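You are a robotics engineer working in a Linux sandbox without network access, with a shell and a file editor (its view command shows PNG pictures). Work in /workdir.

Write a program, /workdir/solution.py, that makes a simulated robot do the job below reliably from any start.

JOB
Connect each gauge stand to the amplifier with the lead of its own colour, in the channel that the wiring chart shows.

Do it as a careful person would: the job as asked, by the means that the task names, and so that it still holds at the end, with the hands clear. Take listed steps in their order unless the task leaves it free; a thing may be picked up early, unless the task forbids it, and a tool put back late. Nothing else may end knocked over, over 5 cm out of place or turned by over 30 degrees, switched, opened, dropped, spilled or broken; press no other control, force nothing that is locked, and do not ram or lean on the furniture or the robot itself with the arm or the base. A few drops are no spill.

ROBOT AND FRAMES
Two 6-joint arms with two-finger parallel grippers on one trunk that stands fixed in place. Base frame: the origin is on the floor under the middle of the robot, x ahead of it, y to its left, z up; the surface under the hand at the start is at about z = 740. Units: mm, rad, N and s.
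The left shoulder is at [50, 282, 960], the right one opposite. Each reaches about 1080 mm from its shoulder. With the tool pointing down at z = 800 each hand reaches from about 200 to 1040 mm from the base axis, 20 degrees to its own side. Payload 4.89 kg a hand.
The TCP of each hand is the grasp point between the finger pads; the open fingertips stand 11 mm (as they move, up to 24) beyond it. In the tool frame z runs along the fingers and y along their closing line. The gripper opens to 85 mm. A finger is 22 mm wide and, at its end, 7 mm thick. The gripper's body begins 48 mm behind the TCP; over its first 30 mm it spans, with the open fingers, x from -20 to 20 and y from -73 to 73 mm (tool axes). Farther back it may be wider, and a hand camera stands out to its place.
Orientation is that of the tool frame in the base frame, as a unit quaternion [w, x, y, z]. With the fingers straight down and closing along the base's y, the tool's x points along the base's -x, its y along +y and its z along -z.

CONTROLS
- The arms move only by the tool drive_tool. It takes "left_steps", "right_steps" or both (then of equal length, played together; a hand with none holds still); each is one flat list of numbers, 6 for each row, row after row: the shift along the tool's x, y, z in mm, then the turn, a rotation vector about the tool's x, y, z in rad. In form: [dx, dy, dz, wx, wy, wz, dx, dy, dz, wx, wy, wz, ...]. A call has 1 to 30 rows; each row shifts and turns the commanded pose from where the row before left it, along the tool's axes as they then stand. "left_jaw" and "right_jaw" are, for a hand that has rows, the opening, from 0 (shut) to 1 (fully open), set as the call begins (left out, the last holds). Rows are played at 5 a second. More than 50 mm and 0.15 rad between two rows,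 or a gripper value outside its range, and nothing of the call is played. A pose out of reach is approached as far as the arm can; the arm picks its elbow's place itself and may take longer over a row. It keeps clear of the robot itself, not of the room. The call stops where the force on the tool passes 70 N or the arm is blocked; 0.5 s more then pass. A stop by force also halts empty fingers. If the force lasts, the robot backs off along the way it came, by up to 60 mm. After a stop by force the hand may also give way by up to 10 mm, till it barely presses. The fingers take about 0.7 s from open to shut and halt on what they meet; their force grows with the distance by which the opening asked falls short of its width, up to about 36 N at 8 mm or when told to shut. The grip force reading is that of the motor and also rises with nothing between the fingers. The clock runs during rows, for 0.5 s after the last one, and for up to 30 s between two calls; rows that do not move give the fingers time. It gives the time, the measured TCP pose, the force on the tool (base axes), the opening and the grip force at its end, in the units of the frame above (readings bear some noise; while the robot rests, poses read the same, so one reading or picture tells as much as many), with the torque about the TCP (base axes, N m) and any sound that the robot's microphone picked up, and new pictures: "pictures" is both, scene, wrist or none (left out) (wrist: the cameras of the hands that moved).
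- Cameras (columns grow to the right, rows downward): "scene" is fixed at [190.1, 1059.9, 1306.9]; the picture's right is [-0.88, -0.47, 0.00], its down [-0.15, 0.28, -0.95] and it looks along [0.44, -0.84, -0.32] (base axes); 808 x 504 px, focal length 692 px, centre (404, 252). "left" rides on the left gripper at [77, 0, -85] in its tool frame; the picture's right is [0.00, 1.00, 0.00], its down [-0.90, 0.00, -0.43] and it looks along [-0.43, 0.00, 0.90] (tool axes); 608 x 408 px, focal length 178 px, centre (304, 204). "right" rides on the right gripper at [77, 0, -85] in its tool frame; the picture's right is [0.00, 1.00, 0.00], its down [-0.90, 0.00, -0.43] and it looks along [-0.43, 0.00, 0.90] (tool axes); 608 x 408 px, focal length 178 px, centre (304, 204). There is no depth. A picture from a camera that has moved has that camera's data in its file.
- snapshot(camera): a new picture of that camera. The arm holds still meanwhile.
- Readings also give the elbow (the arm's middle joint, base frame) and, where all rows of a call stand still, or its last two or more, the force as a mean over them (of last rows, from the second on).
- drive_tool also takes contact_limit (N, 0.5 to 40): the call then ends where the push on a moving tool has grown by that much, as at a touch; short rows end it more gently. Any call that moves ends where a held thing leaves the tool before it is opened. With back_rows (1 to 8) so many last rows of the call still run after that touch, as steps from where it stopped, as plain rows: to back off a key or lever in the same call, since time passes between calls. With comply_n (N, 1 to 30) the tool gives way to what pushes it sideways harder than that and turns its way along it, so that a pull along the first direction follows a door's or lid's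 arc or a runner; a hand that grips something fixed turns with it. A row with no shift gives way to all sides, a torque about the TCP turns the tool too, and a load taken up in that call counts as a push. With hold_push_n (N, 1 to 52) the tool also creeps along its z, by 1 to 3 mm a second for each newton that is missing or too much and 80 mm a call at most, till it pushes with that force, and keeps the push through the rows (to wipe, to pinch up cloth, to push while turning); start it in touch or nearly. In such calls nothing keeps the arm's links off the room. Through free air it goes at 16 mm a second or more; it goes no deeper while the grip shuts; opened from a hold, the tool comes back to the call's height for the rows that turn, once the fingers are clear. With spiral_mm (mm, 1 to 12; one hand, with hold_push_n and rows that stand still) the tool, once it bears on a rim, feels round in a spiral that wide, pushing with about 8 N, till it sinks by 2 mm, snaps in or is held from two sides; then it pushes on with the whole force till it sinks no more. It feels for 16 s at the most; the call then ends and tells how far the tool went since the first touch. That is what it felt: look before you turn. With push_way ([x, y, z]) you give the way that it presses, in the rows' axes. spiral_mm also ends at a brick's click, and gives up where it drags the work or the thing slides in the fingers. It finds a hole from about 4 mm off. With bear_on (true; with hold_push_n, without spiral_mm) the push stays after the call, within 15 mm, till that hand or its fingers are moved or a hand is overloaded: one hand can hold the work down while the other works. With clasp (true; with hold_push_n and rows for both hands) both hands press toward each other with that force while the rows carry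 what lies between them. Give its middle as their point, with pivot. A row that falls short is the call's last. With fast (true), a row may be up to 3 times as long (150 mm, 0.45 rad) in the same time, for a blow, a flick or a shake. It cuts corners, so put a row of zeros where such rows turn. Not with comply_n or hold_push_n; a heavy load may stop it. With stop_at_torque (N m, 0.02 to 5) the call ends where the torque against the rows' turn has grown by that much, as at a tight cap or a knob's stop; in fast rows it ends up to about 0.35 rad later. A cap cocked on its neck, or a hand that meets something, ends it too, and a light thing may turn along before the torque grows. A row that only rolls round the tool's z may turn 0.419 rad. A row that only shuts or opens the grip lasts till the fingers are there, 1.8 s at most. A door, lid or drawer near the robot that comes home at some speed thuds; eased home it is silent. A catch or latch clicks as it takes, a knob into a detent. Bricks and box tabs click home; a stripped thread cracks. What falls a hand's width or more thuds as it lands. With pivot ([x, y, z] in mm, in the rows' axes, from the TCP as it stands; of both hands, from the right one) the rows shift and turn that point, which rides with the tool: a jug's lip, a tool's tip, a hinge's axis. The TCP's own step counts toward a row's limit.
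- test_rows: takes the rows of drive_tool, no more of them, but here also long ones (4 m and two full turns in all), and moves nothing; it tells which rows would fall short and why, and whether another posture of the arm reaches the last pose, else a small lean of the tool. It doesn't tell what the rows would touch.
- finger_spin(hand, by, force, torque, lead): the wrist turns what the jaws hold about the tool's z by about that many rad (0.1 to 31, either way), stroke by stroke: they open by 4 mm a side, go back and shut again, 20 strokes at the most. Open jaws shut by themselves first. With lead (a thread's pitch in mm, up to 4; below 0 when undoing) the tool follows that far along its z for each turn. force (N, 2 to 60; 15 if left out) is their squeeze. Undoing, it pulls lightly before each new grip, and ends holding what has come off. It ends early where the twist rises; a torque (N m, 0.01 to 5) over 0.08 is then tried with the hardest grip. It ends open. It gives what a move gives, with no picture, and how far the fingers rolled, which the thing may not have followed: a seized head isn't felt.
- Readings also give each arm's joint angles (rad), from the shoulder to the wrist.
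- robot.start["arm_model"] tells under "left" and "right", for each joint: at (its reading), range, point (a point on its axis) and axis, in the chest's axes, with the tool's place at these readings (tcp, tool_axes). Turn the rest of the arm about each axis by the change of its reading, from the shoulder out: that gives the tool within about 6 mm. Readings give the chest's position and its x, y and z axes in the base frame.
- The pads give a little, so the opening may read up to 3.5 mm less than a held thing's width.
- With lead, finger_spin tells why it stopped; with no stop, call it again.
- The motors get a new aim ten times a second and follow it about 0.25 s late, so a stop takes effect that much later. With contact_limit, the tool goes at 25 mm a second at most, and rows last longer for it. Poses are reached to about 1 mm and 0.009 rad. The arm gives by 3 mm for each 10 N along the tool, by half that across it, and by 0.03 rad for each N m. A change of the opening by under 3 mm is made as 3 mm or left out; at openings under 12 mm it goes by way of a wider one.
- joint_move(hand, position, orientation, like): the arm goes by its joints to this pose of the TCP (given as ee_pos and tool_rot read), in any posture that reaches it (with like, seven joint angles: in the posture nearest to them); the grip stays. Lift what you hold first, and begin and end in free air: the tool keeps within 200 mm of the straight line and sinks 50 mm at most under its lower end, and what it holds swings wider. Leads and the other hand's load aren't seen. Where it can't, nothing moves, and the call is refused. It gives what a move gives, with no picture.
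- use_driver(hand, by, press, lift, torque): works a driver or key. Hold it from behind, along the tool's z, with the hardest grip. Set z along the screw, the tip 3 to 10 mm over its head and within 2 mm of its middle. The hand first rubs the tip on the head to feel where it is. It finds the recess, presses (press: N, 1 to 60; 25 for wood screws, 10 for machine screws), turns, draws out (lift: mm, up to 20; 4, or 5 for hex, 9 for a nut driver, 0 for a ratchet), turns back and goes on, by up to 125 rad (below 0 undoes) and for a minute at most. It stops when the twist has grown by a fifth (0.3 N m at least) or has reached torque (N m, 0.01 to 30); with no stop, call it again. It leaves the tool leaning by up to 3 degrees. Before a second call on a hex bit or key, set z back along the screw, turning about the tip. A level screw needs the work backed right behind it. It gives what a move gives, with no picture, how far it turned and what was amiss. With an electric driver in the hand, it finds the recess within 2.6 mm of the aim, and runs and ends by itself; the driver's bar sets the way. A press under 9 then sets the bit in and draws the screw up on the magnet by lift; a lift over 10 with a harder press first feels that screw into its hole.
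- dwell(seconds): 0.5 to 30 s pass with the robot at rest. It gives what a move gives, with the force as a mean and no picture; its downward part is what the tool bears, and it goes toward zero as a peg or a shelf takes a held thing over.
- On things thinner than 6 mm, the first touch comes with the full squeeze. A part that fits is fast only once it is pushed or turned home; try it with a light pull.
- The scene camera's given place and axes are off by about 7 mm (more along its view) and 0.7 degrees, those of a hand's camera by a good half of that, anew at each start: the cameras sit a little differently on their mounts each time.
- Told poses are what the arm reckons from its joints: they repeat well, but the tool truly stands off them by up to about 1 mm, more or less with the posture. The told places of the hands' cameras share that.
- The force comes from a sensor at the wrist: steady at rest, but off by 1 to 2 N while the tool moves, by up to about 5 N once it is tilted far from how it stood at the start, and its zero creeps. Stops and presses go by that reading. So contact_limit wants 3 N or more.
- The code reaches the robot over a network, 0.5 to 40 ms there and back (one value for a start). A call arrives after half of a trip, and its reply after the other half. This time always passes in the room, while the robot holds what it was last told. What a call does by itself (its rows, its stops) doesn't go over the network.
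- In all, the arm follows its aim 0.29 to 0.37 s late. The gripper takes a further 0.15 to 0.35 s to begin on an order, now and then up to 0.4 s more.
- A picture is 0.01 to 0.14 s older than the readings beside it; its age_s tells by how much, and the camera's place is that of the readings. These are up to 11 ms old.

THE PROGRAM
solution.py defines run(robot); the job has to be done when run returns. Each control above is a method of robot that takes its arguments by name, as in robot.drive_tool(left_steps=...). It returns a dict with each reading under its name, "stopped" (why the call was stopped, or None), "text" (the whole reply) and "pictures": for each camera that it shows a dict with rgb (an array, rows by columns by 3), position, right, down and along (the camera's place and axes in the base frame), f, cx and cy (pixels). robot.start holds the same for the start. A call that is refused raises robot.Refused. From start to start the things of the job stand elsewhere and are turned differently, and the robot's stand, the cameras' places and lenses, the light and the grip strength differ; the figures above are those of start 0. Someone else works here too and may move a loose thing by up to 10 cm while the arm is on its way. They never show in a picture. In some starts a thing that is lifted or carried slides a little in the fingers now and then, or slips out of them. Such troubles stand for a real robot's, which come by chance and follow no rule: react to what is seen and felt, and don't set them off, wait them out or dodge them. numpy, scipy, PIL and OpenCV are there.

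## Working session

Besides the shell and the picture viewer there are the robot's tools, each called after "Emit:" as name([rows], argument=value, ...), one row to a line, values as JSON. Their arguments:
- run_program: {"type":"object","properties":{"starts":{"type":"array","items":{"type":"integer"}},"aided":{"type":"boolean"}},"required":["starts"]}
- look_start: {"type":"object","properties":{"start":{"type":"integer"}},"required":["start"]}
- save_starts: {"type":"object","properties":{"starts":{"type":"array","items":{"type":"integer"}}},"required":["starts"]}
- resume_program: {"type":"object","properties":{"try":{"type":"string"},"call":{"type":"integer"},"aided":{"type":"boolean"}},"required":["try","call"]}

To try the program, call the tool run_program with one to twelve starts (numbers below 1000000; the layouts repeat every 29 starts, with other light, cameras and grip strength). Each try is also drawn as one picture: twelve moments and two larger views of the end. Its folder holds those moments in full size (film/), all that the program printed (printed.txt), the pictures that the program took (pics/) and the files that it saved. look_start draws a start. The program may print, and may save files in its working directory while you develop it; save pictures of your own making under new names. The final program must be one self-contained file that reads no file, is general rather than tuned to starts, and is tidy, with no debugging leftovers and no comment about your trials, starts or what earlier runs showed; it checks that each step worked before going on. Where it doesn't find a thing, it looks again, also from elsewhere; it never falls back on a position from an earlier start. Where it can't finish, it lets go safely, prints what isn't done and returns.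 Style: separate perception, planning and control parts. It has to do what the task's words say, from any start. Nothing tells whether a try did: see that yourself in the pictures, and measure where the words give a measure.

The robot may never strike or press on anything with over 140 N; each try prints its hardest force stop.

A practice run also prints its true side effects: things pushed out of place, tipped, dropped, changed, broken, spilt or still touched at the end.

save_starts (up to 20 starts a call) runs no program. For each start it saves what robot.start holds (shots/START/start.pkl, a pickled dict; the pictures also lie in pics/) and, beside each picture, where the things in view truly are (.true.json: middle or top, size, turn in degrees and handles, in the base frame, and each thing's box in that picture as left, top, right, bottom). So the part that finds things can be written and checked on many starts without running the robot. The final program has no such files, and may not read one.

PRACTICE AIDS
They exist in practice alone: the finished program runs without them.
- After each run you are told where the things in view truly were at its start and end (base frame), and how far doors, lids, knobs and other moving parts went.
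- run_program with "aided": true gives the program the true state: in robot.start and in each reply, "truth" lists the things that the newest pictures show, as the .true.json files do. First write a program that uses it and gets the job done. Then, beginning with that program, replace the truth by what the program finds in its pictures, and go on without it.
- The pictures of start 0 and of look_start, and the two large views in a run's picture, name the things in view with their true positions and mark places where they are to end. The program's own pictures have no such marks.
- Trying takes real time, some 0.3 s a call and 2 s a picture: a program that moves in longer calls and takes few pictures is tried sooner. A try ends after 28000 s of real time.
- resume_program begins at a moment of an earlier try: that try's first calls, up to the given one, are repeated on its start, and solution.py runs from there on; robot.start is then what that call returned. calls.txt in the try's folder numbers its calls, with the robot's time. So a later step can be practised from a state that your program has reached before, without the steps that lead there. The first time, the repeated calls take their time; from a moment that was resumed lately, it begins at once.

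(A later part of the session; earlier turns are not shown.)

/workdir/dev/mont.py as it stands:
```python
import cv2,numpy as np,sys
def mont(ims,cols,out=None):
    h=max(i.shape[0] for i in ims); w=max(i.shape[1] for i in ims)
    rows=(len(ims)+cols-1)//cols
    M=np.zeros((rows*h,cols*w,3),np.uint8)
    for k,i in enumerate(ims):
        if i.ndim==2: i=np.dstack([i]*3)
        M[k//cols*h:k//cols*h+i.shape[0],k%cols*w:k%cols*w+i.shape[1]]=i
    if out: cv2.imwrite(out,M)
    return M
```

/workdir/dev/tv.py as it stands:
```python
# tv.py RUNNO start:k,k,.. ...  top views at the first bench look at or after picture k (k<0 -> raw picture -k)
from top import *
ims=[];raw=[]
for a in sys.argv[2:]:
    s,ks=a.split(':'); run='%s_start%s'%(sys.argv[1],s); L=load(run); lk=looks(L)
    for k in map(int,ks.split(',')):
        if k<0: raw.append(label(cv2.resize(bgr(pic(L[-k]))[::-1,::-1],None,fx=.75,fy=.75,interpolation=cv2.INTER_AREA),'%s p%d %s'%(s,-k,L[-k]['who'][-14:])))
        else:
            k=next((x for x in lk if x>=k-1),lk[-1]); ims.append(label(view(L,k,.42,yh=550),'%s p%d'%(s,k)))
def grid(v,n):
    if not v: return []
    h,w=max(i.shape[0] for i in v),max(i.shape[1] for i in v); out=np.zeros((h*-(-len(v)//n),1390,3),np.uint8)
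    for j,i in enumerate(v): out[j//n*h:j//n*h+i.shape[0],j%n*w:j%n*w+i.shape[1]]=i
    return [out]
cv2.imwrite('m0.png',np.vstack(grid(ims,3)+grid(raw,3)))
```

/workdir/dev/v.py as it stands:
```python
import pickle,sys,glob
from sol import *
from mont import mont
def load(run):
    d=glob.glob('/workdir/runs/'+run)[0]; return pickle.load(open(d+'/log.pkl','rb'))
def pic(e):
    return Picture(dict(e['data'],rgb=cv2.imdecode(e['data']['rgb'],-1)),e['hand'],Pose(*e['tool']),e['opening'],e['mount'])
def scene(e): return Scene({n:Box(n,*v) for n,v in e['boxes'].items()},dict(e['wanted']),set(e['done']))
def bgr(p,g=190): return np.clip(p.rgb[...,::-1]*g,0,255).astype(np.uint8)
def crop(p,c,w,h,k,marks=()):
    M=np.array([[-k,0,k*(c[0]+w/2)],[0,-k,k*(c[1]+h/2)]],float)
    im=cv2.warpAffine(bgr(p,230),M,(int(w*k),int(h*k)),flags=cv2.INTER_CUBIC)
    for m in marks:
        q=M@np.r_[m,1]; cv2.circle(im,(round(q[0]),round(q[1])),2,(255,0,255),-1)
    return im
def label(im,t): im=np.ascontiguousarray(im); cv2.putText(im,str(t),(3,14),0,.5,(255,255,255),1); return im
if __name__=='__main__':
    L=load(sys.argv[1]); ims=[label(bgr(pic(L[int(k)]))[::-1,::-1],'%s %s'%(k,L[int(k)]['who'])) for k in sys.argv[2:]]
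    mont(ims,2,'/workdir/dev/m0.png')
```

```bash
cd /workdir/dev; python s.py '015_start15' -t; python s.py '015_start20' -t | cut -c1-330; python s.py '015_start13' | cut -c1-260 | head -20
```

```text
== 015_start15
#23 p13 sweep r(631,-219,78) risk0.52
#34 p16 g(743,-159,103)->g1 R t35 a-6 => g1 R t28 s-15 a0 o35 F20/d21.0 press SNAP F19/d27.8
#76 p21 g(682,-182,102)->a3 R F17/d20.8 pressB SNAP F19/d28.1 [#115 way was blocked (stopped in row 5 (left hand): arm w] pressB F40/d33.3 [#150 way was blocked (stopped in row 5 (left hand): arm w] st{a3:-3} pressB F7/d33.1 [#180 way was blocked (stopped in row 5 (left hand): arm w] st{a3:-3}
#187 p30 y(698,-13,-59)->a1 L F15/d23.8 pressB SNAP F18/d30.8 st{a3:-4}
#239 p35 y(663,-39,-49)->y1 R F18/d20.5 press SNAP F35/d20.3 st{a3:-4}
#276 p40 b(743,113,-90)->b1 L t28 s25 a-6 held(3,0°) held(0,-3°) F15/d30.2 press SNAP F6/d28.1 st{a3:-3}
#319 p45 b(699,93,-10)->a4 L F14/d22.7 pressB SNAP F21/d31.2 st{a3:-3}
#369 p50 r(638,-531,104)->a2 R a33 RELAYr(640,-460,104) => a2 R t20 s0 a0 o29 F12/d31.4 pressB SNAP F10/d30.9 st{a3:-4}
#427 p56 r(733,-392,-67)->r1 R t13 a7 => r1 R t28 s15 a0 o35 held(-19,-17°) heldNone held(-0,12°) [#442 red plug sits askew in fingers] st{a3:-4}
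#450 p62 r(704,225,57)->r1 L SNAP F12/d27.6 st{a3:-4}
#475 p67 lim25 None st{a3:-4}
#478 p69 lim25 None st{a3:-4}
#481 p71 lim25 None [#481 no plug that can be taken was found] st{a3:-3}
#484 p73 lim25 None st{a3:-3,a4:-3}
#487 p75 lim25 None st{a3:-3,a4:-3}
#490 p77 lim25 None [#490 no plug that can be taken was found] st{a3:-3}
#494 p79 lim25 None st{a3:-4}
#497 p81 lim25 None st{a3:-4}
#500 p83 lim25 None [#500 no plug that can be taken was found] st{a3:-3}
#503 p85 lim25 None st{a3:-3}
#506 p87 lim25 None st{a3:-3}
#509 p89 lim25 None [#509 no plug that can be taken was found]
== 015_start20
#21 p13 g(742,-193,72)->g1 R t28 F23/d19.6 press F25/d34.7 [#55 green plug did not snap home]
 st{g1:inf} press F1/d33.5 [#92 green plug did not snap home]
 st{g1:inf} press F1/d33.5 [#129 green plug did not snap home]
 st{g1:inf}
#148 p52 g(699,-193,72)->a3 R F20/d19.9 pressB SNAP F22/d26.6 st{g1:inf}
#194 p57 y(661,-21,-111)->a1 L F14/d19.3 pressB SNAP F28/d18.3 st{g1:inf}
#239 p62 y(615,-24,-95)->y1 R F19/d19.9 press SNAP F40/d29.4 st{g1:inf}
#275 p67 b(748,76,-87)->b1 L t35 s34 held(4,0°) SNAP F15/d27.9 st{g1:inf}
#302 p72 b(706,75,-88)->a4 L SNAP F12/d27.6 st{g1:inf}
#333 p77 lim25 r(626,-101,70)->a2 R t28 s25 a38 RELAYr(688,-40,40) => a2 R t20 s0 a38 o14 RELAYr(688,-40,67) [#339 something lies under fingers] st{g1:inf}
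#344 p80 lim25 r(627,-107,74)->a2 R a33 RELAYr(688,-40,44) [#350 something lies under fingers] st{g1:inf}
#356 p83 r(609,-100,79)->a2 R a-42 RELAYr(628,20,79) st{g1:inf}
#371 p86 r(639,12,79)->a2 R held(-4,-6°) F20/d19.2 pressB SNAP F39/d19.1 st{g1:inf}
#418 p91 lim25 r(654,-56,101)->r1 L [#428 red lead caught on something] ? st{a1:inf,a4:inf,y1:inf,a3:inf,g1:inf,a2:inf} [#437 amplifier box has been moved] [#438 way was blocked (stopped in row 7 (left hand): force] [#449 not found: yellow]
== 015_start13
#22 p13 sweep y(626,93,-85) risk0.20
#33 p16 b(739,37,-80)->b1 L F20/d16.1 press SNAP F38/d27.5
#72 p21 b(684,109,-74)->a4 L F13/d21.1 pressB SNAP F16/d27.3
#125 p26 r(654,-29,102)->a2 R s25 heldNone heldNone [#136 red lead caught on something]
#144 p31 r(719,31,28)->r1 L held(-2,-16°) held(-1,14°) SNAP F20/d27.9 ? ?
#177 p40 g(704,95,-51)->a3 L a33 RELAYg(736,0,-51) ? ?
#201 p47 r(576,171,-179)->a2 L s34 [#209 fingers shut to 3.1 mm, not on plug alone] ? ?
#221 p54 g(694,45,-54)->a3 L heldNone heldNone [#234 green plug has slid in fingers] ? [#241 amplifier box has been moved]
 ? ?
#267 p76 r(591,157,-46)->a2 L [#274 fingers shut to 3.6 mm, not on plug alone]
```

```bash
cd /workdir/dev; python top.py -n 0 '015_start*'
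```

```text
(no output)
```

View /workdir/dev/m0.png

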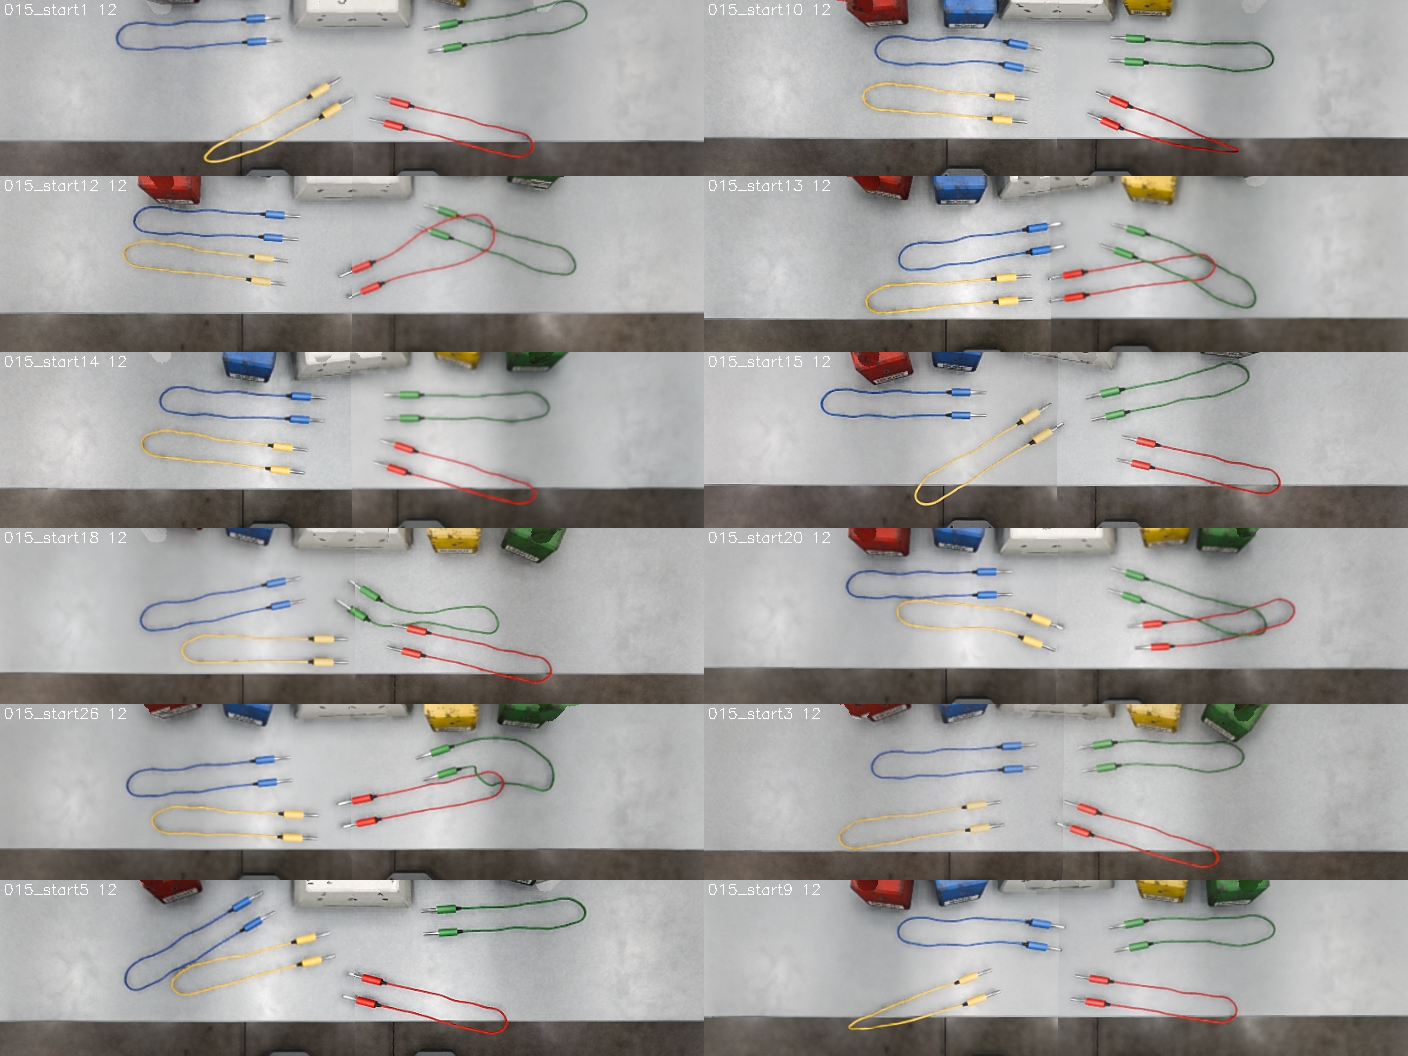

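```bash
cd /workdir/dev; sed -n '/#22 /,/#60 /p' ../runs/015_start20/notes.txt | cut -c1-230; cat t19.py; grep -n "survey\|^calib" ../runs/015_start20/notes.txt | grep -v '#' | cut -c1-250
```

```text
   #22 t27.5 rt48 approach/park/go L[499.9, 450.3, 1000.2] F[0.0, -0.7, -0.5] w85.2 e0.4/0.004  
   #23 t30.6 rt50 approach/go R[739.7, -202.2, 822.5] F[-0.6, 0.2, 0.3] w29.1 e0.6/0.007  
   #24 pic14 right approach/look_closely
move_for [0.0s] g(743,-192,73|1.05)->g1 R t28 s0 a0 o29 c6
   #25 t31.9 rt53 pick/go R[739.8, -200.6, 822.4] F[-0.4, -0.1, 0.0] w29.1 e0.5/0.004  
   #26 t33.2 rt54 pick R[740.0, -200.7, 786.1] F[-0.2, 0.0, 0.2] w29.1 e0.2/0.005  
   #27 t35.5 rt56 pick R[740.1, -200.9, 767.4] F[-0.3, -0.3, 0.1] w29.1 e0.4/0.004  
   #28 t37.0 rt59 pick R[740.1, -200.9, 767.4] F[-0.5, -0.1, -0.1] w13.6 e0.4/0.004  
   #29 pic15 right pick
see_held [0.0s] [-1.5, -0.4, -0.0, -0.0]
   #30 t49.9 rt107 line_up/carry_to/carry R[705.7, -339.0, 791.1] F[-0.8, -0.4, -0.2] w13.6 e0.3/0.004  
   #31 pic16 right line_up
see_held [0.0s] [0.1, -0.3, 0.8, 0.1]
socket_offset [0.0s] [-0.3, 0.0]
   #32 t51.6 rt113 insert/find_mouth R[723.4, -339.8, 804.5] F[-1.4, -0.4, -1.3] w13.6 e0.3/0.003  
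   #33 t55.9 rt125 insert/find_mouth R[740.1, -341.0, 804.4] F[-3.6, 0.3, -0.5] w13.6 e0.4/0.002  
      d9.6
      d9.6
      d9.6
   #34 t57.4 rt130 insert/push R[746.0, -341.3, 804.1] F[-8.7, 0.3, 0.2] w13.6 e1.6/0.006  
      d15.4
      d15.4
   #35 t58.9 rt134 insert/push R[748.9, -341.8, 804.3] F[-16.3, -0.4, 1.8] w13.6 e3.9/0.010  
      d18.3
      d18.3
   #36 t60.2 rt137 insert/push R[749.7, -341.7, 804.2] F[-20.5, 0.1, 2.5] w13.6 e5.9/0.016  
      d18.9
      d18.9
   #37 t61.3 rt140 insert/push R[750.5, -341.6, 804.3] F[-23.0, 0.3, 2.9] w13.6 e6.6/0.018  
   #38 t62.4 rt142 insert/push R[750.2, -341.6, 804.2] F[-6.1, 0.2, 0.0] w13.6 e0.6/0.008  
      d19.6
   #39 t64.3 rt144 release R[750.2, -341.6, 804.2] F[-0.9, -0.5, -0.8] w25.7 e0.6/0.008  
   #40 t66.0 rt146 release R[751.3, -342.2, 859.4] F[-1.0, -0.2, -1.2] w25.7 e0.9/0.008  
press [0.0s] ('right', 20, None)
   #41 t67.1 rt146 press_home/park/go L[500.2, 450.0, 1000.1] F[0.1, -0.6, -0.4] w85.2 e0.2/0.003  
   #42 t68.5 rt148 press_home/go R[710.3, -339.7, 857.2] F[-0.5, 0.2, -0.2] w25.7 e0.7/0.003  
   #43 t71.8 rt150 press_home R[710.4, -339.7, 802.2] F[-0.7, -0.4, -0.4] w25.7 e0.8/0.004  
   #44 t72.9 rt151 press_home R[710.4, -339.7, 802.3] F[-0.6, -0.4, -0.2] w25.7 e1.3/0.004  
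   #45 t74.0 rt152 press_home R[709.6, -340.1, 802.4] F[-1.0, -0.5, -0.3] w25.7 e1.0/0.003  
   #46 t75.3 rt156 press_home R[709.6, -340.0, 802.4] F[-0.8, -0.4, -0.3] w9.6 e1.0/0.003  
      d7.0
      d7.0
   #47 t76.8 rt160 press_home/push R[716.8, -340.5, 802.5] F[-1.3, -0.3, -0.3] w9.6 e1.2/0.004  
      d14.2
      d14.2
   #48 t78.3 rt163 press_home/push R[722.0, -340.7, 802.3] F[-7.3, -0.8, 0.3] w9.3 e0.6/0.002  
      d19.4
      d19.4
   #49 t79.8 rt166 press_home/push R[722.5, -340.6, 802.4] F[-25.0, 0.4, 3.8] w9.9 e6.1/0.018  
      d19.6
      d19.6
   #50 t82.0 rt172 press_home/push R[730.9, -340.8, 801.9] F[-16.8, 1.1, 2.5] w12.7 e3.7/0.018  
      d28.0
      d28.0
   #51 t83.8 rt176 press_home/push R[737.2, -341.4, 801.5] F[0.8, 1.8, -0.5] w13.6 e1.5/0.006  
      d34.7
   #52 t84.9 rt178 press_home/push R[737.3, -341.3, 801.5] F[-1.0, 0.4, -0.5] w13.6 e1.3/0.006  
   #53 t86.0 rt180 press_home R[737.2, -341.3, 801.5] F[5.6, 1.3, -0.4] w13.6 e3.8/0.010  
   #54 t87.7 rt182 press_home/release R[737.2, -341.3, 801.5] F[-1.0, -0.3, -0.7] w26.0 e3.8/0.010  
   #55 t89.4 rt183 press_home/release R[734.3, -341.7, 856.8] F[-0.7, -0.5, -0.7] w26.0 e1.0/0.004  
TROUBLE the green plug did not snap home
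   #56 t92.0 rt186 survey/look_from/go L[638.9, 200.1, 990.3] F[0.8, 1.5, -0.8] w85.2 e1.1/0.003 R[640.9, -199.8, 989.6] F[-1.0, -0.8, -1.2] w85.2 e1.0/0.006  
   #57 pic17 left survey/look_from
   #58 pic18 right survey/look_from
   #59 t95.0 rt191 survey/look_from/go L[674.7, 209.5, 883.2] F[1.1, 0.8, -0.8] w85.2 e0.7/0.004 R[675.7, -310.4, 882.7] F[-1.4, -0.2, -0.6] w85.2 e0.7/0.007  
   #60 pic19 left survey/look_from
from v import *
import os
for d in sorted(glob.glob('/workdir/runs/'+sys.argv[1])):
    if not os.path.exists(d+'/log.pkl'): continue
    L=load(d[14:])
    if not isinstance(L[0],dict): continue
    out=[]; known={}
    for k,e in enumerate(L):
        for t in e['truth'] or []:
            n=t['name']; p=np.array(t['centre'])
            if 'plug' in n or ('lead' in n and k>14): continue
            old=known.setdefault(n,[])
            if n=='gauge stand':
                if not any(np.linalg.norm(p-o)<6 for o in old):
                    old.append(p)
                    if len(old)>4: out.append((k,e['who'],n,p.round().tolist()))
            else:
                if old and np.linalg.norm(p-old[-1])>6: out.append((k,e['who'],n,(p-old[-1]).round().tolist()))
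                old.append(p)
    print(d[14:],out[:6])
16:calibrate [1.3s] ({'a': 28, 'r': 3, 'y': 5, 'g': 2, 'b': 4}, [[-0.7, 2.3, -2.0], [-0.2, -0.8, -4.0]])
17:survey [4.6s] {'a': [779.4, -50.7, 0.0], 'r': [777.3, 258.0, -3.5], 'y': [794.8, -250.0, 5.9], 'g': [784.1, -344.2, -3.6], 'b': [787.8, 133.0, -9.0]}
104:calibrate [1.0s] ({'a': 30, 'r': 3, 'y': 5, 'g': 0, 'b': 4}, [[-0.7, 2.3, -2.0], [-0.1, -0.9, -4.0]])
105:survey [4.2s] {'a': [779.4, -50.6, 0.0], 'r': [777.3, 258.1, -3.8], 'y': [794.8, -250.0, 6.2], 'g': [768.7, -324.9, -16.3], 'b': [787.9, 133.1, -8.9]}
163:calibrate [0.8s] ({'a': 31, 'r': 3, 'y': 5, 'g': 0, 'b': 4}, [[-0.6, 2.3, -2.0], [-0.1, -0.9, -4.0]])
164:survey [4.0s] {'a': [779.5, -50.6, 0.0], 'r': [777.2, 258.0, -3.7], 'y': [794.8, -250.0, 6.1], 'g': [765.1, -324.7, -29.4], 'b': [787.9, 133.0, -8.9]}
223:calibrate [0.9s] ({'a': 32, 'r': 3, 'y': 5, 'g': 0, 'b': 4}, [[-0.6, 2.3, -2.0], [-0.2, -0.9, -4.0]])
224:survey [4.1s] {'a': [779.4, -50.7, 0.0], 'r': [777.3, 258.1, -3.9], 'y': [794.8, -250.0, 6.2], 'g': [764.9, -324.4, -28.7], 'b': [787.9, 133.1, -9.0]}
```

```bash
cd /workdir/dev; python tv.py 015 20:-14,-15,-16,-17,-18,-19,52,77,86,91; sed -n '/#103 /,/#117 /p' ../runs/015_start15/notes.txt | cut -c1-330
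```

```text
   #103 t201.4 rt385 press_home/hold_down L[880.0, -85.3, 848.6] F[2.0, -1.8, 2.4] w0.0 e1.3/0.005  
   #104 t203.3 rt393 press_home/hold_down L[879.8, -84.9, 837.5] F[2.6, -1.3, 2.4] w0.0 e1.1/0.005  stopped in row 7 (left hand): the force on the tool changed by as much as was asked; the commanded pose now lies on the row's line, as far along as th
   #105 t205.7 rt401 press_home/hold_down L[879.5, -84.6, 837.4] F[-3.7, 0.6, 32.5] w0.0 e1.3/0.019  
      d6.1
      d6.1
   #106 t207.1 rt406 press_home/push R[730.2, -73.5, 803.5] F[0.0, -0.5, -0.7] w8.8 e1.3/0.005  
      d13.7
      d13.7
   #107 t208.6 rt410 press_home/push R[735.9, -74.9, 803.1] F[-1.9, -0.2, -1.3] w8.8 e1.7/0.004  
      d19.5
      d19.5
   #108 t210.1 rt414 press_home/push R[736.9, -73.9, 802.8] F[-19.0, 1.9, -0.4] w8.8 e6.7/0.014  
      d20.1
      d20.1
   #109 t211.6 rt419 press_home/push R[743.7, -75.6, 802.7] F[-13.4, 1.3, -0.2] w9.2 e5.2/0.010  
      d27.1
      d27.1
   #110 t212.7 rt421 press_home/push R[744.6, -75.8, 802.9] F[-14.7, 0.8, 0.3] w9.2 e5.8/0.010  
      d28.1
      d28.1
   #111 t213.8 rt425 press_home/push R[746.7, -76.1, 802.8] F[-13.3, 1.5, -0.4] w9.2 e5.2/0.010 snap 
   #112 t214.8 rt428 press_home/push R[746.1, -76.4, 803.4] F[-3.2, 0.6, -1.6] w9.2 e1.5/0.003  
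   #113 t216.7 rt432 press_home L[881.7, -85.8, 889.1] F[0.7, -1.4, 0.8] w0.0 e9.0/0.015  
   #114 t217.8 rt434 press_home L[881.1, -84.3, 898.3] F[1.7, -1.2, 1.6] w0.0 e0.5/0.009  
   #115 t219.4 rt438 press_home/park/go L[814.5, -76.0, 901.0] F[9.8, -0.3, 3.6] w84.4 e0.0/0.000  stopped in row 5 (left hand): the arm was blocked (hand on the other arm); the commanded pose is now the measured one
TROUBLE the way was blocked (stopped in row 5 (left hand): the arm was blocked (hand on the other arm); the commanded pose is now the measured one)
   #116 t220.9 rt440 free_hands/release R[739.1, -72.7, 804.8] F[-10.3, 1.5, -1.6] w26.0 e9.3/0.099  
   #117 t222.6 rt442 free_hands/release R[731.7, -71.8, 845.7] F[-17.5, 2.6, -27.1] w26.0 e19.9/0.094  
```

View /workdir/dev/m0.png

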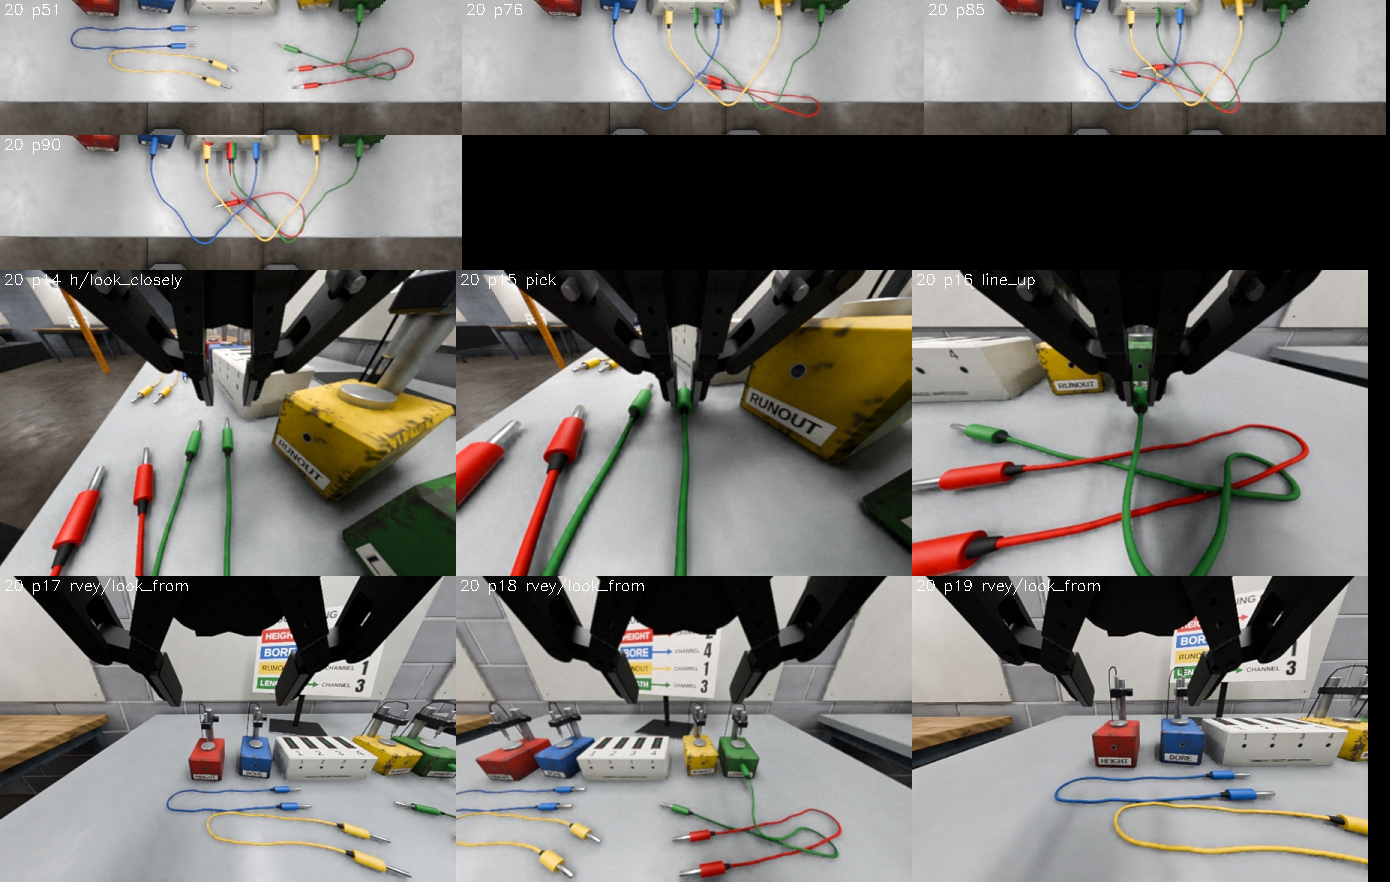

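```bash
cd /workdir/dev; cat parts/p2*; sed -n 1,60p v.py
```

```text
# ----------------------------------------------------------------------------
# Perception: stands, amplifier and sockets
# ----------------------------------------------------------------------------

def box_pattern(picture, name):
    """What a box looks like: groups of (layer, points in its own frame, weight)."""
    if name == AMPLIFIER:
        dark = np.clip((0.95 - picture.bright) / 0.3, 0, 1) * picture.clear
        white = np.clip((picture.pale - 0.7) / 0.25, 0, 1) * picture.clear
        rows = (50, 62, 74, 86, 96)
        meters = [y + d for y in CHANNEL_OFFSETS for d in (-7, 0, 7)]
        strips = [y + d for y in (-50, 0, 50) for d in (-6, 0, 6)] + [-98, -93, 93, 98]
        return [(dark, lattice(rows, meters, [72]), 0.4),
                (white, lattice(rows, strips, [72]), 0.3),
                (white, lattice([7, 35], range(-95, 96, 10), [72]), 0.3)]
    paint = picture.colour[name] * picture.clear
    label = (1 - picture.colour[name]) * np.clip(picture.pale / 0.35, 0, 1) * picture.clear
    across = range(-32, 33, 8)
    around = np.vstack([lattice([-6], across, [0]), lattice(range(10, 101, 15), [-47, 47], [70])])
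    frame = np.vstack([lattice([0], across, [6]), lattice([0], [-34, 34], [10, 15, 20, 25])])
    return [(paint, lattice([0], across, [29, 36, 55, 63]), 0.25),
            (paint, np.vstack([lattice([8, 18], across, [70]),
                               lattice(range(30, 101, 10), [-32, -26, 26, 32], [70])]), 0.25),
            (paint, frame, 0.2),
            (label, lattice([0], range(-27, 28, 6), [12, 17, 22]), 0.3),
            (paint, around, -0.3)]


def pattern_scores(picture, pattern, places):
    """How well a pattern fits at each of the places (rows of x, y, yaw)."""
    cos, sin = np.cos(places[:, 2:]), np.sin(places[:, 2:])
    total = 0.0
    for layer, points, weight in pattern:
        ahead, left, height = points.T
        world = np.stack(np.broadcast_arrays(places[:, :1] + cos * ahead - sin * left,
                                             places[:, 1:2] + sin * ahead + cos * left,
                                             BENCH + height), axis=-1)
        total = total + weight * picture.sample(layer, world).mean(axis=1)
    return total


def box_seeds(picture, name):
    """Rough places of the front face, from blobs of paint or from the dark meters."""
    if name == AMPLIFIER:
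        spots = lattice(np.arange(680, 1030, 9), np.arange(-330, 331, 7), rad(1) * np.arange(-24, 25, 12))
        thinned = [(layer, points[::4], weight) for layer, points, weight in box_pattern(picture, name)]
        scores = pattern_scores(picture, thinned, spots)
        seeds = []
        for spot in spots[np.argsort(-scores)[:60], :2]:
            if all(np.linalg.norm(spot - other) > 20 for other in seeds):
                seeds.append(spot)
        return seeds[:4]
    solid = cv2.morphologyEx((picture.colour[name] * picture.clear > 0.5).astype(np.uint8),
                             cv2.MORPH_OPEN, np.ones((5, 5), np.uint8))
    _, _, stats, centres = cv2.connectedComponentsWithStats(solid)
    seeds = []
    for index in 1 + np.argsort(-stats[1:, cv2.CC_STAT_AREA])[:5]:
        spot = picture.on_level(centres[index], BENCH + 55)
        if picture.ray(centres[index])[2] < 0 and 600 < spot[0] < 1150 and abs(spot[1]) < 750:
            seeds.append(spot[:2] - [20, 0])
    return seeds[:2]


def find_box(picture, name):
    """The best fit of a stand or the amplifier in one picture: (box, score)."""
    pattern = box_pattern(picture, name)
    reach = 12 if name == AMPLIFIER else 48
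    shifts = np.arange(-reach, reach + 1, 6)
    best = (None, 0.0)
    for x, y in box_seeds(picture, name):
        places = lattice(x + shifts, y + shifts, rad(1) * np.arange(-40, 41, 10))
        start = places[np.argmax(pattern_scores(picture, pattern, places))]
        place, score = polish(lambda p: pattern_scores(picture, pattern, p[None])[0], start, (3, 3, 0.08))
        if score > best[1]:
            best = (Box(name, *place), score)
    return best


def find_boxes(pictures, names, least=0.7):
    """The named boxes that the pictures show, each from its best picture."""
    found = {}
    for name in names:
        fits = [(*find_box(picture, name), picture) for picture in pictures]
        ranked = [(score - np.linalg.norm(box.socket() - picture.eye) / 3000, index)
                  for index, (box, score, picture) in enumerate(fits) if score > least]
        if ranked:
            found[name] = fits[max(ranked)[1]][0]
    return found


def find_socket(picture, box, index, window, between_fingers=False):
    """The pixel of a socket's black disc within window mm of its place, or None."""
    sight = picture.eye - box.socket(index)
    distance = np.linalg.norm(sight)
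    if distance > 430 or -sight @ heading(box.yaw) < 0.42 * distance:
        return None
    step = 0.4
    marks = np.arange(-window - 10, window + 10 + step, step)
    up, left = np.meshgrid(marks, marks, indexing="ij")
    pixels, _ = picture.project(box.place(
        np.stack([0 * up, box.offsets[index] + left, SOCKET_HEIGHT + up], axis=-1)))
    patch = picture.read(picture.bright, pixels)
    core = cv2.GaussianBlur(patch, (0, 0), 1.7 / step)
    ring = [np.roll(core, (round(7.5 / step * math.sin(a)), round(7.5 / step * math.cos(a))), (0, 1))
            for a in np.arange(8) * math.pi / 4]
    contrast = 1 - core / (np.sort(ring, axis=0)[1] + 0.02)
    contrast[np.hypot(up, left) > window] = 0
    if not between_fingers:
        contrast[cv2.erode(picture.read(picture.clear, pixels), np.ones((31, 31))) < 0.99] = 0
    peak = np.unravel_index(np.argmax(contrast), contrast.shape)
    if contrast[peak] < 0.3:
        return None
    spot = np.array([up[peak], left[peak]])
    level = core[peak] / (1 - contrast[peak])
    darkness = np.clip(0.5 * (level + core[peak]) + 0.1 * level - patch, 0, None)
    for _ in range(4):
        weight = darkness * np.clip(5.5 - np.hypot(up - spot[0], left - spot[1]), 0, 1)
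        spot = np.array([(weight * up).sum(), (weight * left).sum()]) / weight.sum()
    return picture.project(box.place([0, box.offsets[index] + spot[1], SOCKET_HEIGHT + spot[0]]))[0]


def socket_offset(picture, box, index):
    """How far left of and above its supposed place a socket shows between the fingers, or None."""
    pixel = find_socket(picture, box, index, 5, between_fingers=True)
    if pixel is None:
        return None
    eye, ray = box.local(picture.eye), picture.ray(pixel) @ level_axes(box.yaw)
    return (eye - ray * eye[0] / ray[0])[1:] - [box.offsets[index], SOCKET_HEIGHT]


def sight_sockets(pictures, boxes, filled, window):
    """Every empty socket that the pictures show: (picture, box name, index, pixel)."""
    sightings = []
    for picture, box in itertools.product(pictures, boxes.values()):
        for index in range(len(box.offsets)):
            pixel = None if (box.name, index) in filled else find_socket(picture, box, index, window)
            if pixel is not None:
                sightings.append((picture, box.name, index, pixel))
    return sightings


def calibrate(pictures, boxes, mounts, filled):
    """Adjust camera mounts and boxes together till all socket sightings agree.

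    Changes boxes and mounts in place; gives the sightings that fit.
    """
    hands, names = list(mounts), list(boxes)
    rough = np.array([(box.x, box.y, box.yaw) for box in boxes.values()])
    doubt = [np.repeat([5, 0.01], 3) * (0.05 if mount.any() else 1) for mount in mounts.values()]
    spread = np.r_[np.ravel(doubt), np.tile([15, 15, 0.1], len(names)), np.full(3 * len(pictures), 0.35)]
    centre = np.r_[np.ravel(list(mounts.values())), rough.ravel(), np.zeros(3 * len(pictures))]

    def unpack(x):
        placed = x[12:12 + rough.size].reshape(-1, 3)
        return (dict(zip(hands, x[:12].reshape(2, 6))),
                {name: Box(name, *place) for name, place in zip(names, placed)},
                x[12 + rough.size:].reshape(-1, 3))

    def misses(x, sightings):
        mount, box, play = unpack(x)
        out = []
        for picture, slack in zip(pictures, play):
            own = [s for s in sightings if s[0] is picture]
            if own:
                points = np.array([box[name].socket(index) for _, name, index, _ in own]) + slack
                out.append(picture.project(points, mount[picture.hand])[0] - [s[3] for s in own])
        return np.vstack(out)

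    def residuals(x, sightings, noise):
        miss = misses(x, sightings) / noise
        size = np.linalg.norm(miss, axis=1, keepdims=True) + 1e-9
        return np.r_[(miss * np.sqrt(4 * np.log1p(size ** 2 / 4)) / size).ravel(), (x - centre) / spread]

    x, good = centre.copy(), []
    for window, noise in ((16, 2.0), (8, 0.5), (3, 0.15)):
        sightings = sight_sockets(pictures, boxes, filled, window)
        if not sightings:
            break
        x = optimize.least_squares(residuals, x, x_scale=spread, args=(sightings, noise), max_nfev=25).x
        mount, box, _ = unpack(x)
        boxes.update(box)
        for hand in hands:
            mounts[hand][:] = mount[hand]
        good = [s for s, miss in zip(sightings, misses(x, sightings)) if np.linalg.norm(miss) < 0.7]
    return good


def stand_yaw(pictures, stand):
    """A stand's turn about its socket, from the edges of its label and its top."""
    across, depths = np.arange(-27, 28, 3.0), np.arange(12, 100, 4.0)
    # Each edge: points on it and the way across it toward the paint.
    label = [(lattice([0], across, [24.7]), (0, 0, 1)), (lattice([0], across, [9.7]), (0, 0, -1))]
    yaws = stand.yaw + rad(0.25) * np.arange(-60, 61)
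    scores = np.zeros(len(yaws))
    for picture in pictures:
        eye = stand.local(picture.eye)
        distance = np.linalg.norm(eye - [0, 0, SOCKET_HEIGHT])
        if distance > 420 or -eye[0] < 0.4 * distance:
            continue
        edges = list(label)
        for side in (1, -1):
            if side * eye[1] < 0:
                edges.append((lattice(depths, [side * 38], [68]), (0, -side, 0)))
        paint = picture.colour[stand.name]
        for points, way in edges:
            step = np.array(way) * 1.1 * distance / picture.f
            tones = []
            for yaw in yaws:
                turned = replace(stand, yaw=yaw)
                inner, outer = (picture.project(turned.place(points + s * step))[0] for s in (1, -1))
                seen = picture.read(picture.clear, outer) * picture.read(picture.clear, inner)
                change = picture.read(picture.pale, outer) - picture.read(picture.pale, inner)
                tones.append((seen * np.clip(change, 0, None) * picture.read(paint, inner)).sum())
            scores += np.array(tones) / distance
    return yaws[np.argmax(ndimage.gaussian_filter1d(scores, 3))] if scores.any() else stand.yaw


import pickle,sys,glob
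from sol import *
from mont import mont
def load(run):
    d=glob.glob('/workdir/runs/'+run)[0]; return pickle.load(open(d+'/log.pkl','rb'))
def pic(e):
    return Picture(dict(e['data'],rgb=cv2.imdecode(e['data']['rgb'],-1)),e['hand'],Pose(*e['tool']),e['opening'],e['mount'])
def scene(e): return Scene({n:Box(n,*v) for n,v in e['boxes'].items()},dict(e['wanted']),set(e['done']))
def bgr(p,g=190): return np.clip(p.rgb[...,::-1]*g,0,255).astype(np.uint8)
def crop(p,c,w,h,k,marks=()):
    M=np.array([[-k,0,k*(c[0]+w/2)],[0,-k,k*(c[1]+h/2)]],float)
    im=cv2.warpAffine(bgr(p,230),M,(int(w*k),int(h*k)),flags=cv2.INTER_CUBIC)
    for m in marks:
        q=M@np.r_[m,1]; cv2.circle(im,(round(q[0]),round(q[1])),2,(255,0,255),-1)
    return im
def label(im,t): im=np.ascontiguousarray(im); cv2.putText(im,str(t),(3,14),0,.5,(255,255,255),1); return im
if __name__=='__main__':
    L=load(sys.argv[1]); ims=[label(bgr(pic(L[int(k)]))[::-1,::-1],'%s %s'%(k,L[int(k)]['who'])) for k in sys.argv[2:]]
    mont(ims,2,'/workdir/dev/m0.png')
```

```bash
cd /workdir/dev; sed -n '/#421 /,/#440 /p' ../runs/015_start20/notes.txt | cut -c1-200; python tv.py 015 20:-92,-93,-94,-95,-96,-97 13:-27,-28,-29
```

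```text
   #421 pic92 left approach/look_closely
move_for [0.0s] r(652,-50,102|0.81)->r1 L t20 s0 a0 o22 c14
   #422 t732.2 rt1599 pick/go L[655.1, -57.1, 822.8] F[1.2, -0.3, -1.3] w22.3 e1.7/0.006  
   #423 t733.3 rt1600 pick/go L[654.0, -57.2, 821.7] F[0.6, -0.3, -0.8] w22.3 e0.6/0.006  
   #424 t734.6 rt1601 pick L[652.8, -57.5, 786.2] F[0.8, 0.1, -0.5] w22.3 e0.9/0.005  
   #425 t736.9 rt1612 pick L[653.7, -56.9, 767.3] F[0.8, 0.0, -0.4] w22.3 e0.4/0.005  
   #426 t738.2 rt1621 pick L[653.6, -57.0, 767.2] F[1.1, 0.4, -1.0] w13.9 e0.2/0.007  
   #427 pic93 left pick
see_held [0.0s] [-1.6, -0.4, 0.2, -0.7]
   #428 t747.9 rt1698 line_up/carry_to/carry L[672.7, 64.1, 849.1] F[4.0, -4.0, -3.6] w13.9 e1.6/0.026  stopped in row 11 (left hand): the force on the tool changed by as much as was asked; the comman
TROUBLE the red lead caught on something
      d-68.9
   #429 t753.8 rt1741 put_aside/lay_down/carry_to/carry L[684.6, 73.0, 779.7] F[0.9, -0.6, -0.5] w13.9 e1.1/0.034  
   #430 t755.5 rt1751 put_aside/lay_down L[684.9, 73.3, 767.5] F[1.7, -1.6, 0.2] w13.9 e0.8/0.034  
   #431 t756.8 rt1757 put_aside/lay_down/release L[684.9, 72.9, 767.8] F[1.9, -1.8, 0.8] w26.0 e1.3/0.035  
   #432 t758.5 rt1767 put_aside/lay_down/release L[684.8, 72.2, 821.4] F[2.3, -4.7, -3.9] w26.7 e1.8/0.039  
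   #433 t762.5 rt1790 look_over_bench/look_from/go L[708.4, 144.0, 974.6] F[10.2, -14.7, -25.1] w84.9 e12.2/0.035 R[706.7, -251.3, 984.7] F[0.2, -0.7, 0.3] w85.2 e2.0/0.006  
   #434 t763.6 rt1797 look_over_bench/look_from/go L[704.7, 148.3, 982.0] F[11.7, -16.8, -29.0] w84.3 e3.2/0.006 R[704.9, -251.2, 985.1] F[-0.3, -0.1, 0.4] w85.2 e0.5/0.005  
   #435 t764.7 rt1803 look_over_bench/look_from/go L[705.5, 149.1, 984.0] F[13.3, -18.6, -32.3] w84.3 e1.2/0.006  
   #436 pic94 left look_over_bench/look_from
   #437 pic95 right look_over_bench/look_from
look_over_bench [0.8s] (False, {'a1': inf, 'a4': inf, 'b1': np.float64(2.0), 'y1': inf, 'a3': inf, 'g1': inf, 'a2': inf})
TROUBLE the amplifier box has been moved
   #438 t767.3 rt1822 survey/look_from/go L[663.5, 176.4, 969.4] F[7.9, -12.6, -22.2] w84.9 e0.0/0.000 R[661.7, -215.2, 986.8] F[-0.3, 0.4, -0.2] w85.2 e0.0/0.000  stopped in row 7 (left hand): the fo
TROUBLE the way was blocked (stopped in row 7 (left hand): the force on the tool passed its limit at 75 N (the readings are from after the stop); the commanded pose is now the measured one)
   #439 t768.8 rt1833 survey/look_from/go L[644.8, 192.8, 978.0] F[22.6, -33.3, -40.8] w84.9 e14.8/0.038 R[641.0, -201.8, 990.6] F[-0.9, -0.2, -0.7] w85.2 e2.1/0.011  
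   #440 t769.9 rt1840 survey/look_from/go L[635.7, 201.8, 1000.8] F[9.1, -26.7, -18.5] w85.6 e11.8/0.054 R[638.9, -200.5, 991.5] F[-1.4, -0.5, -0.7] w85.2 e1.9/0.008 pop 
```

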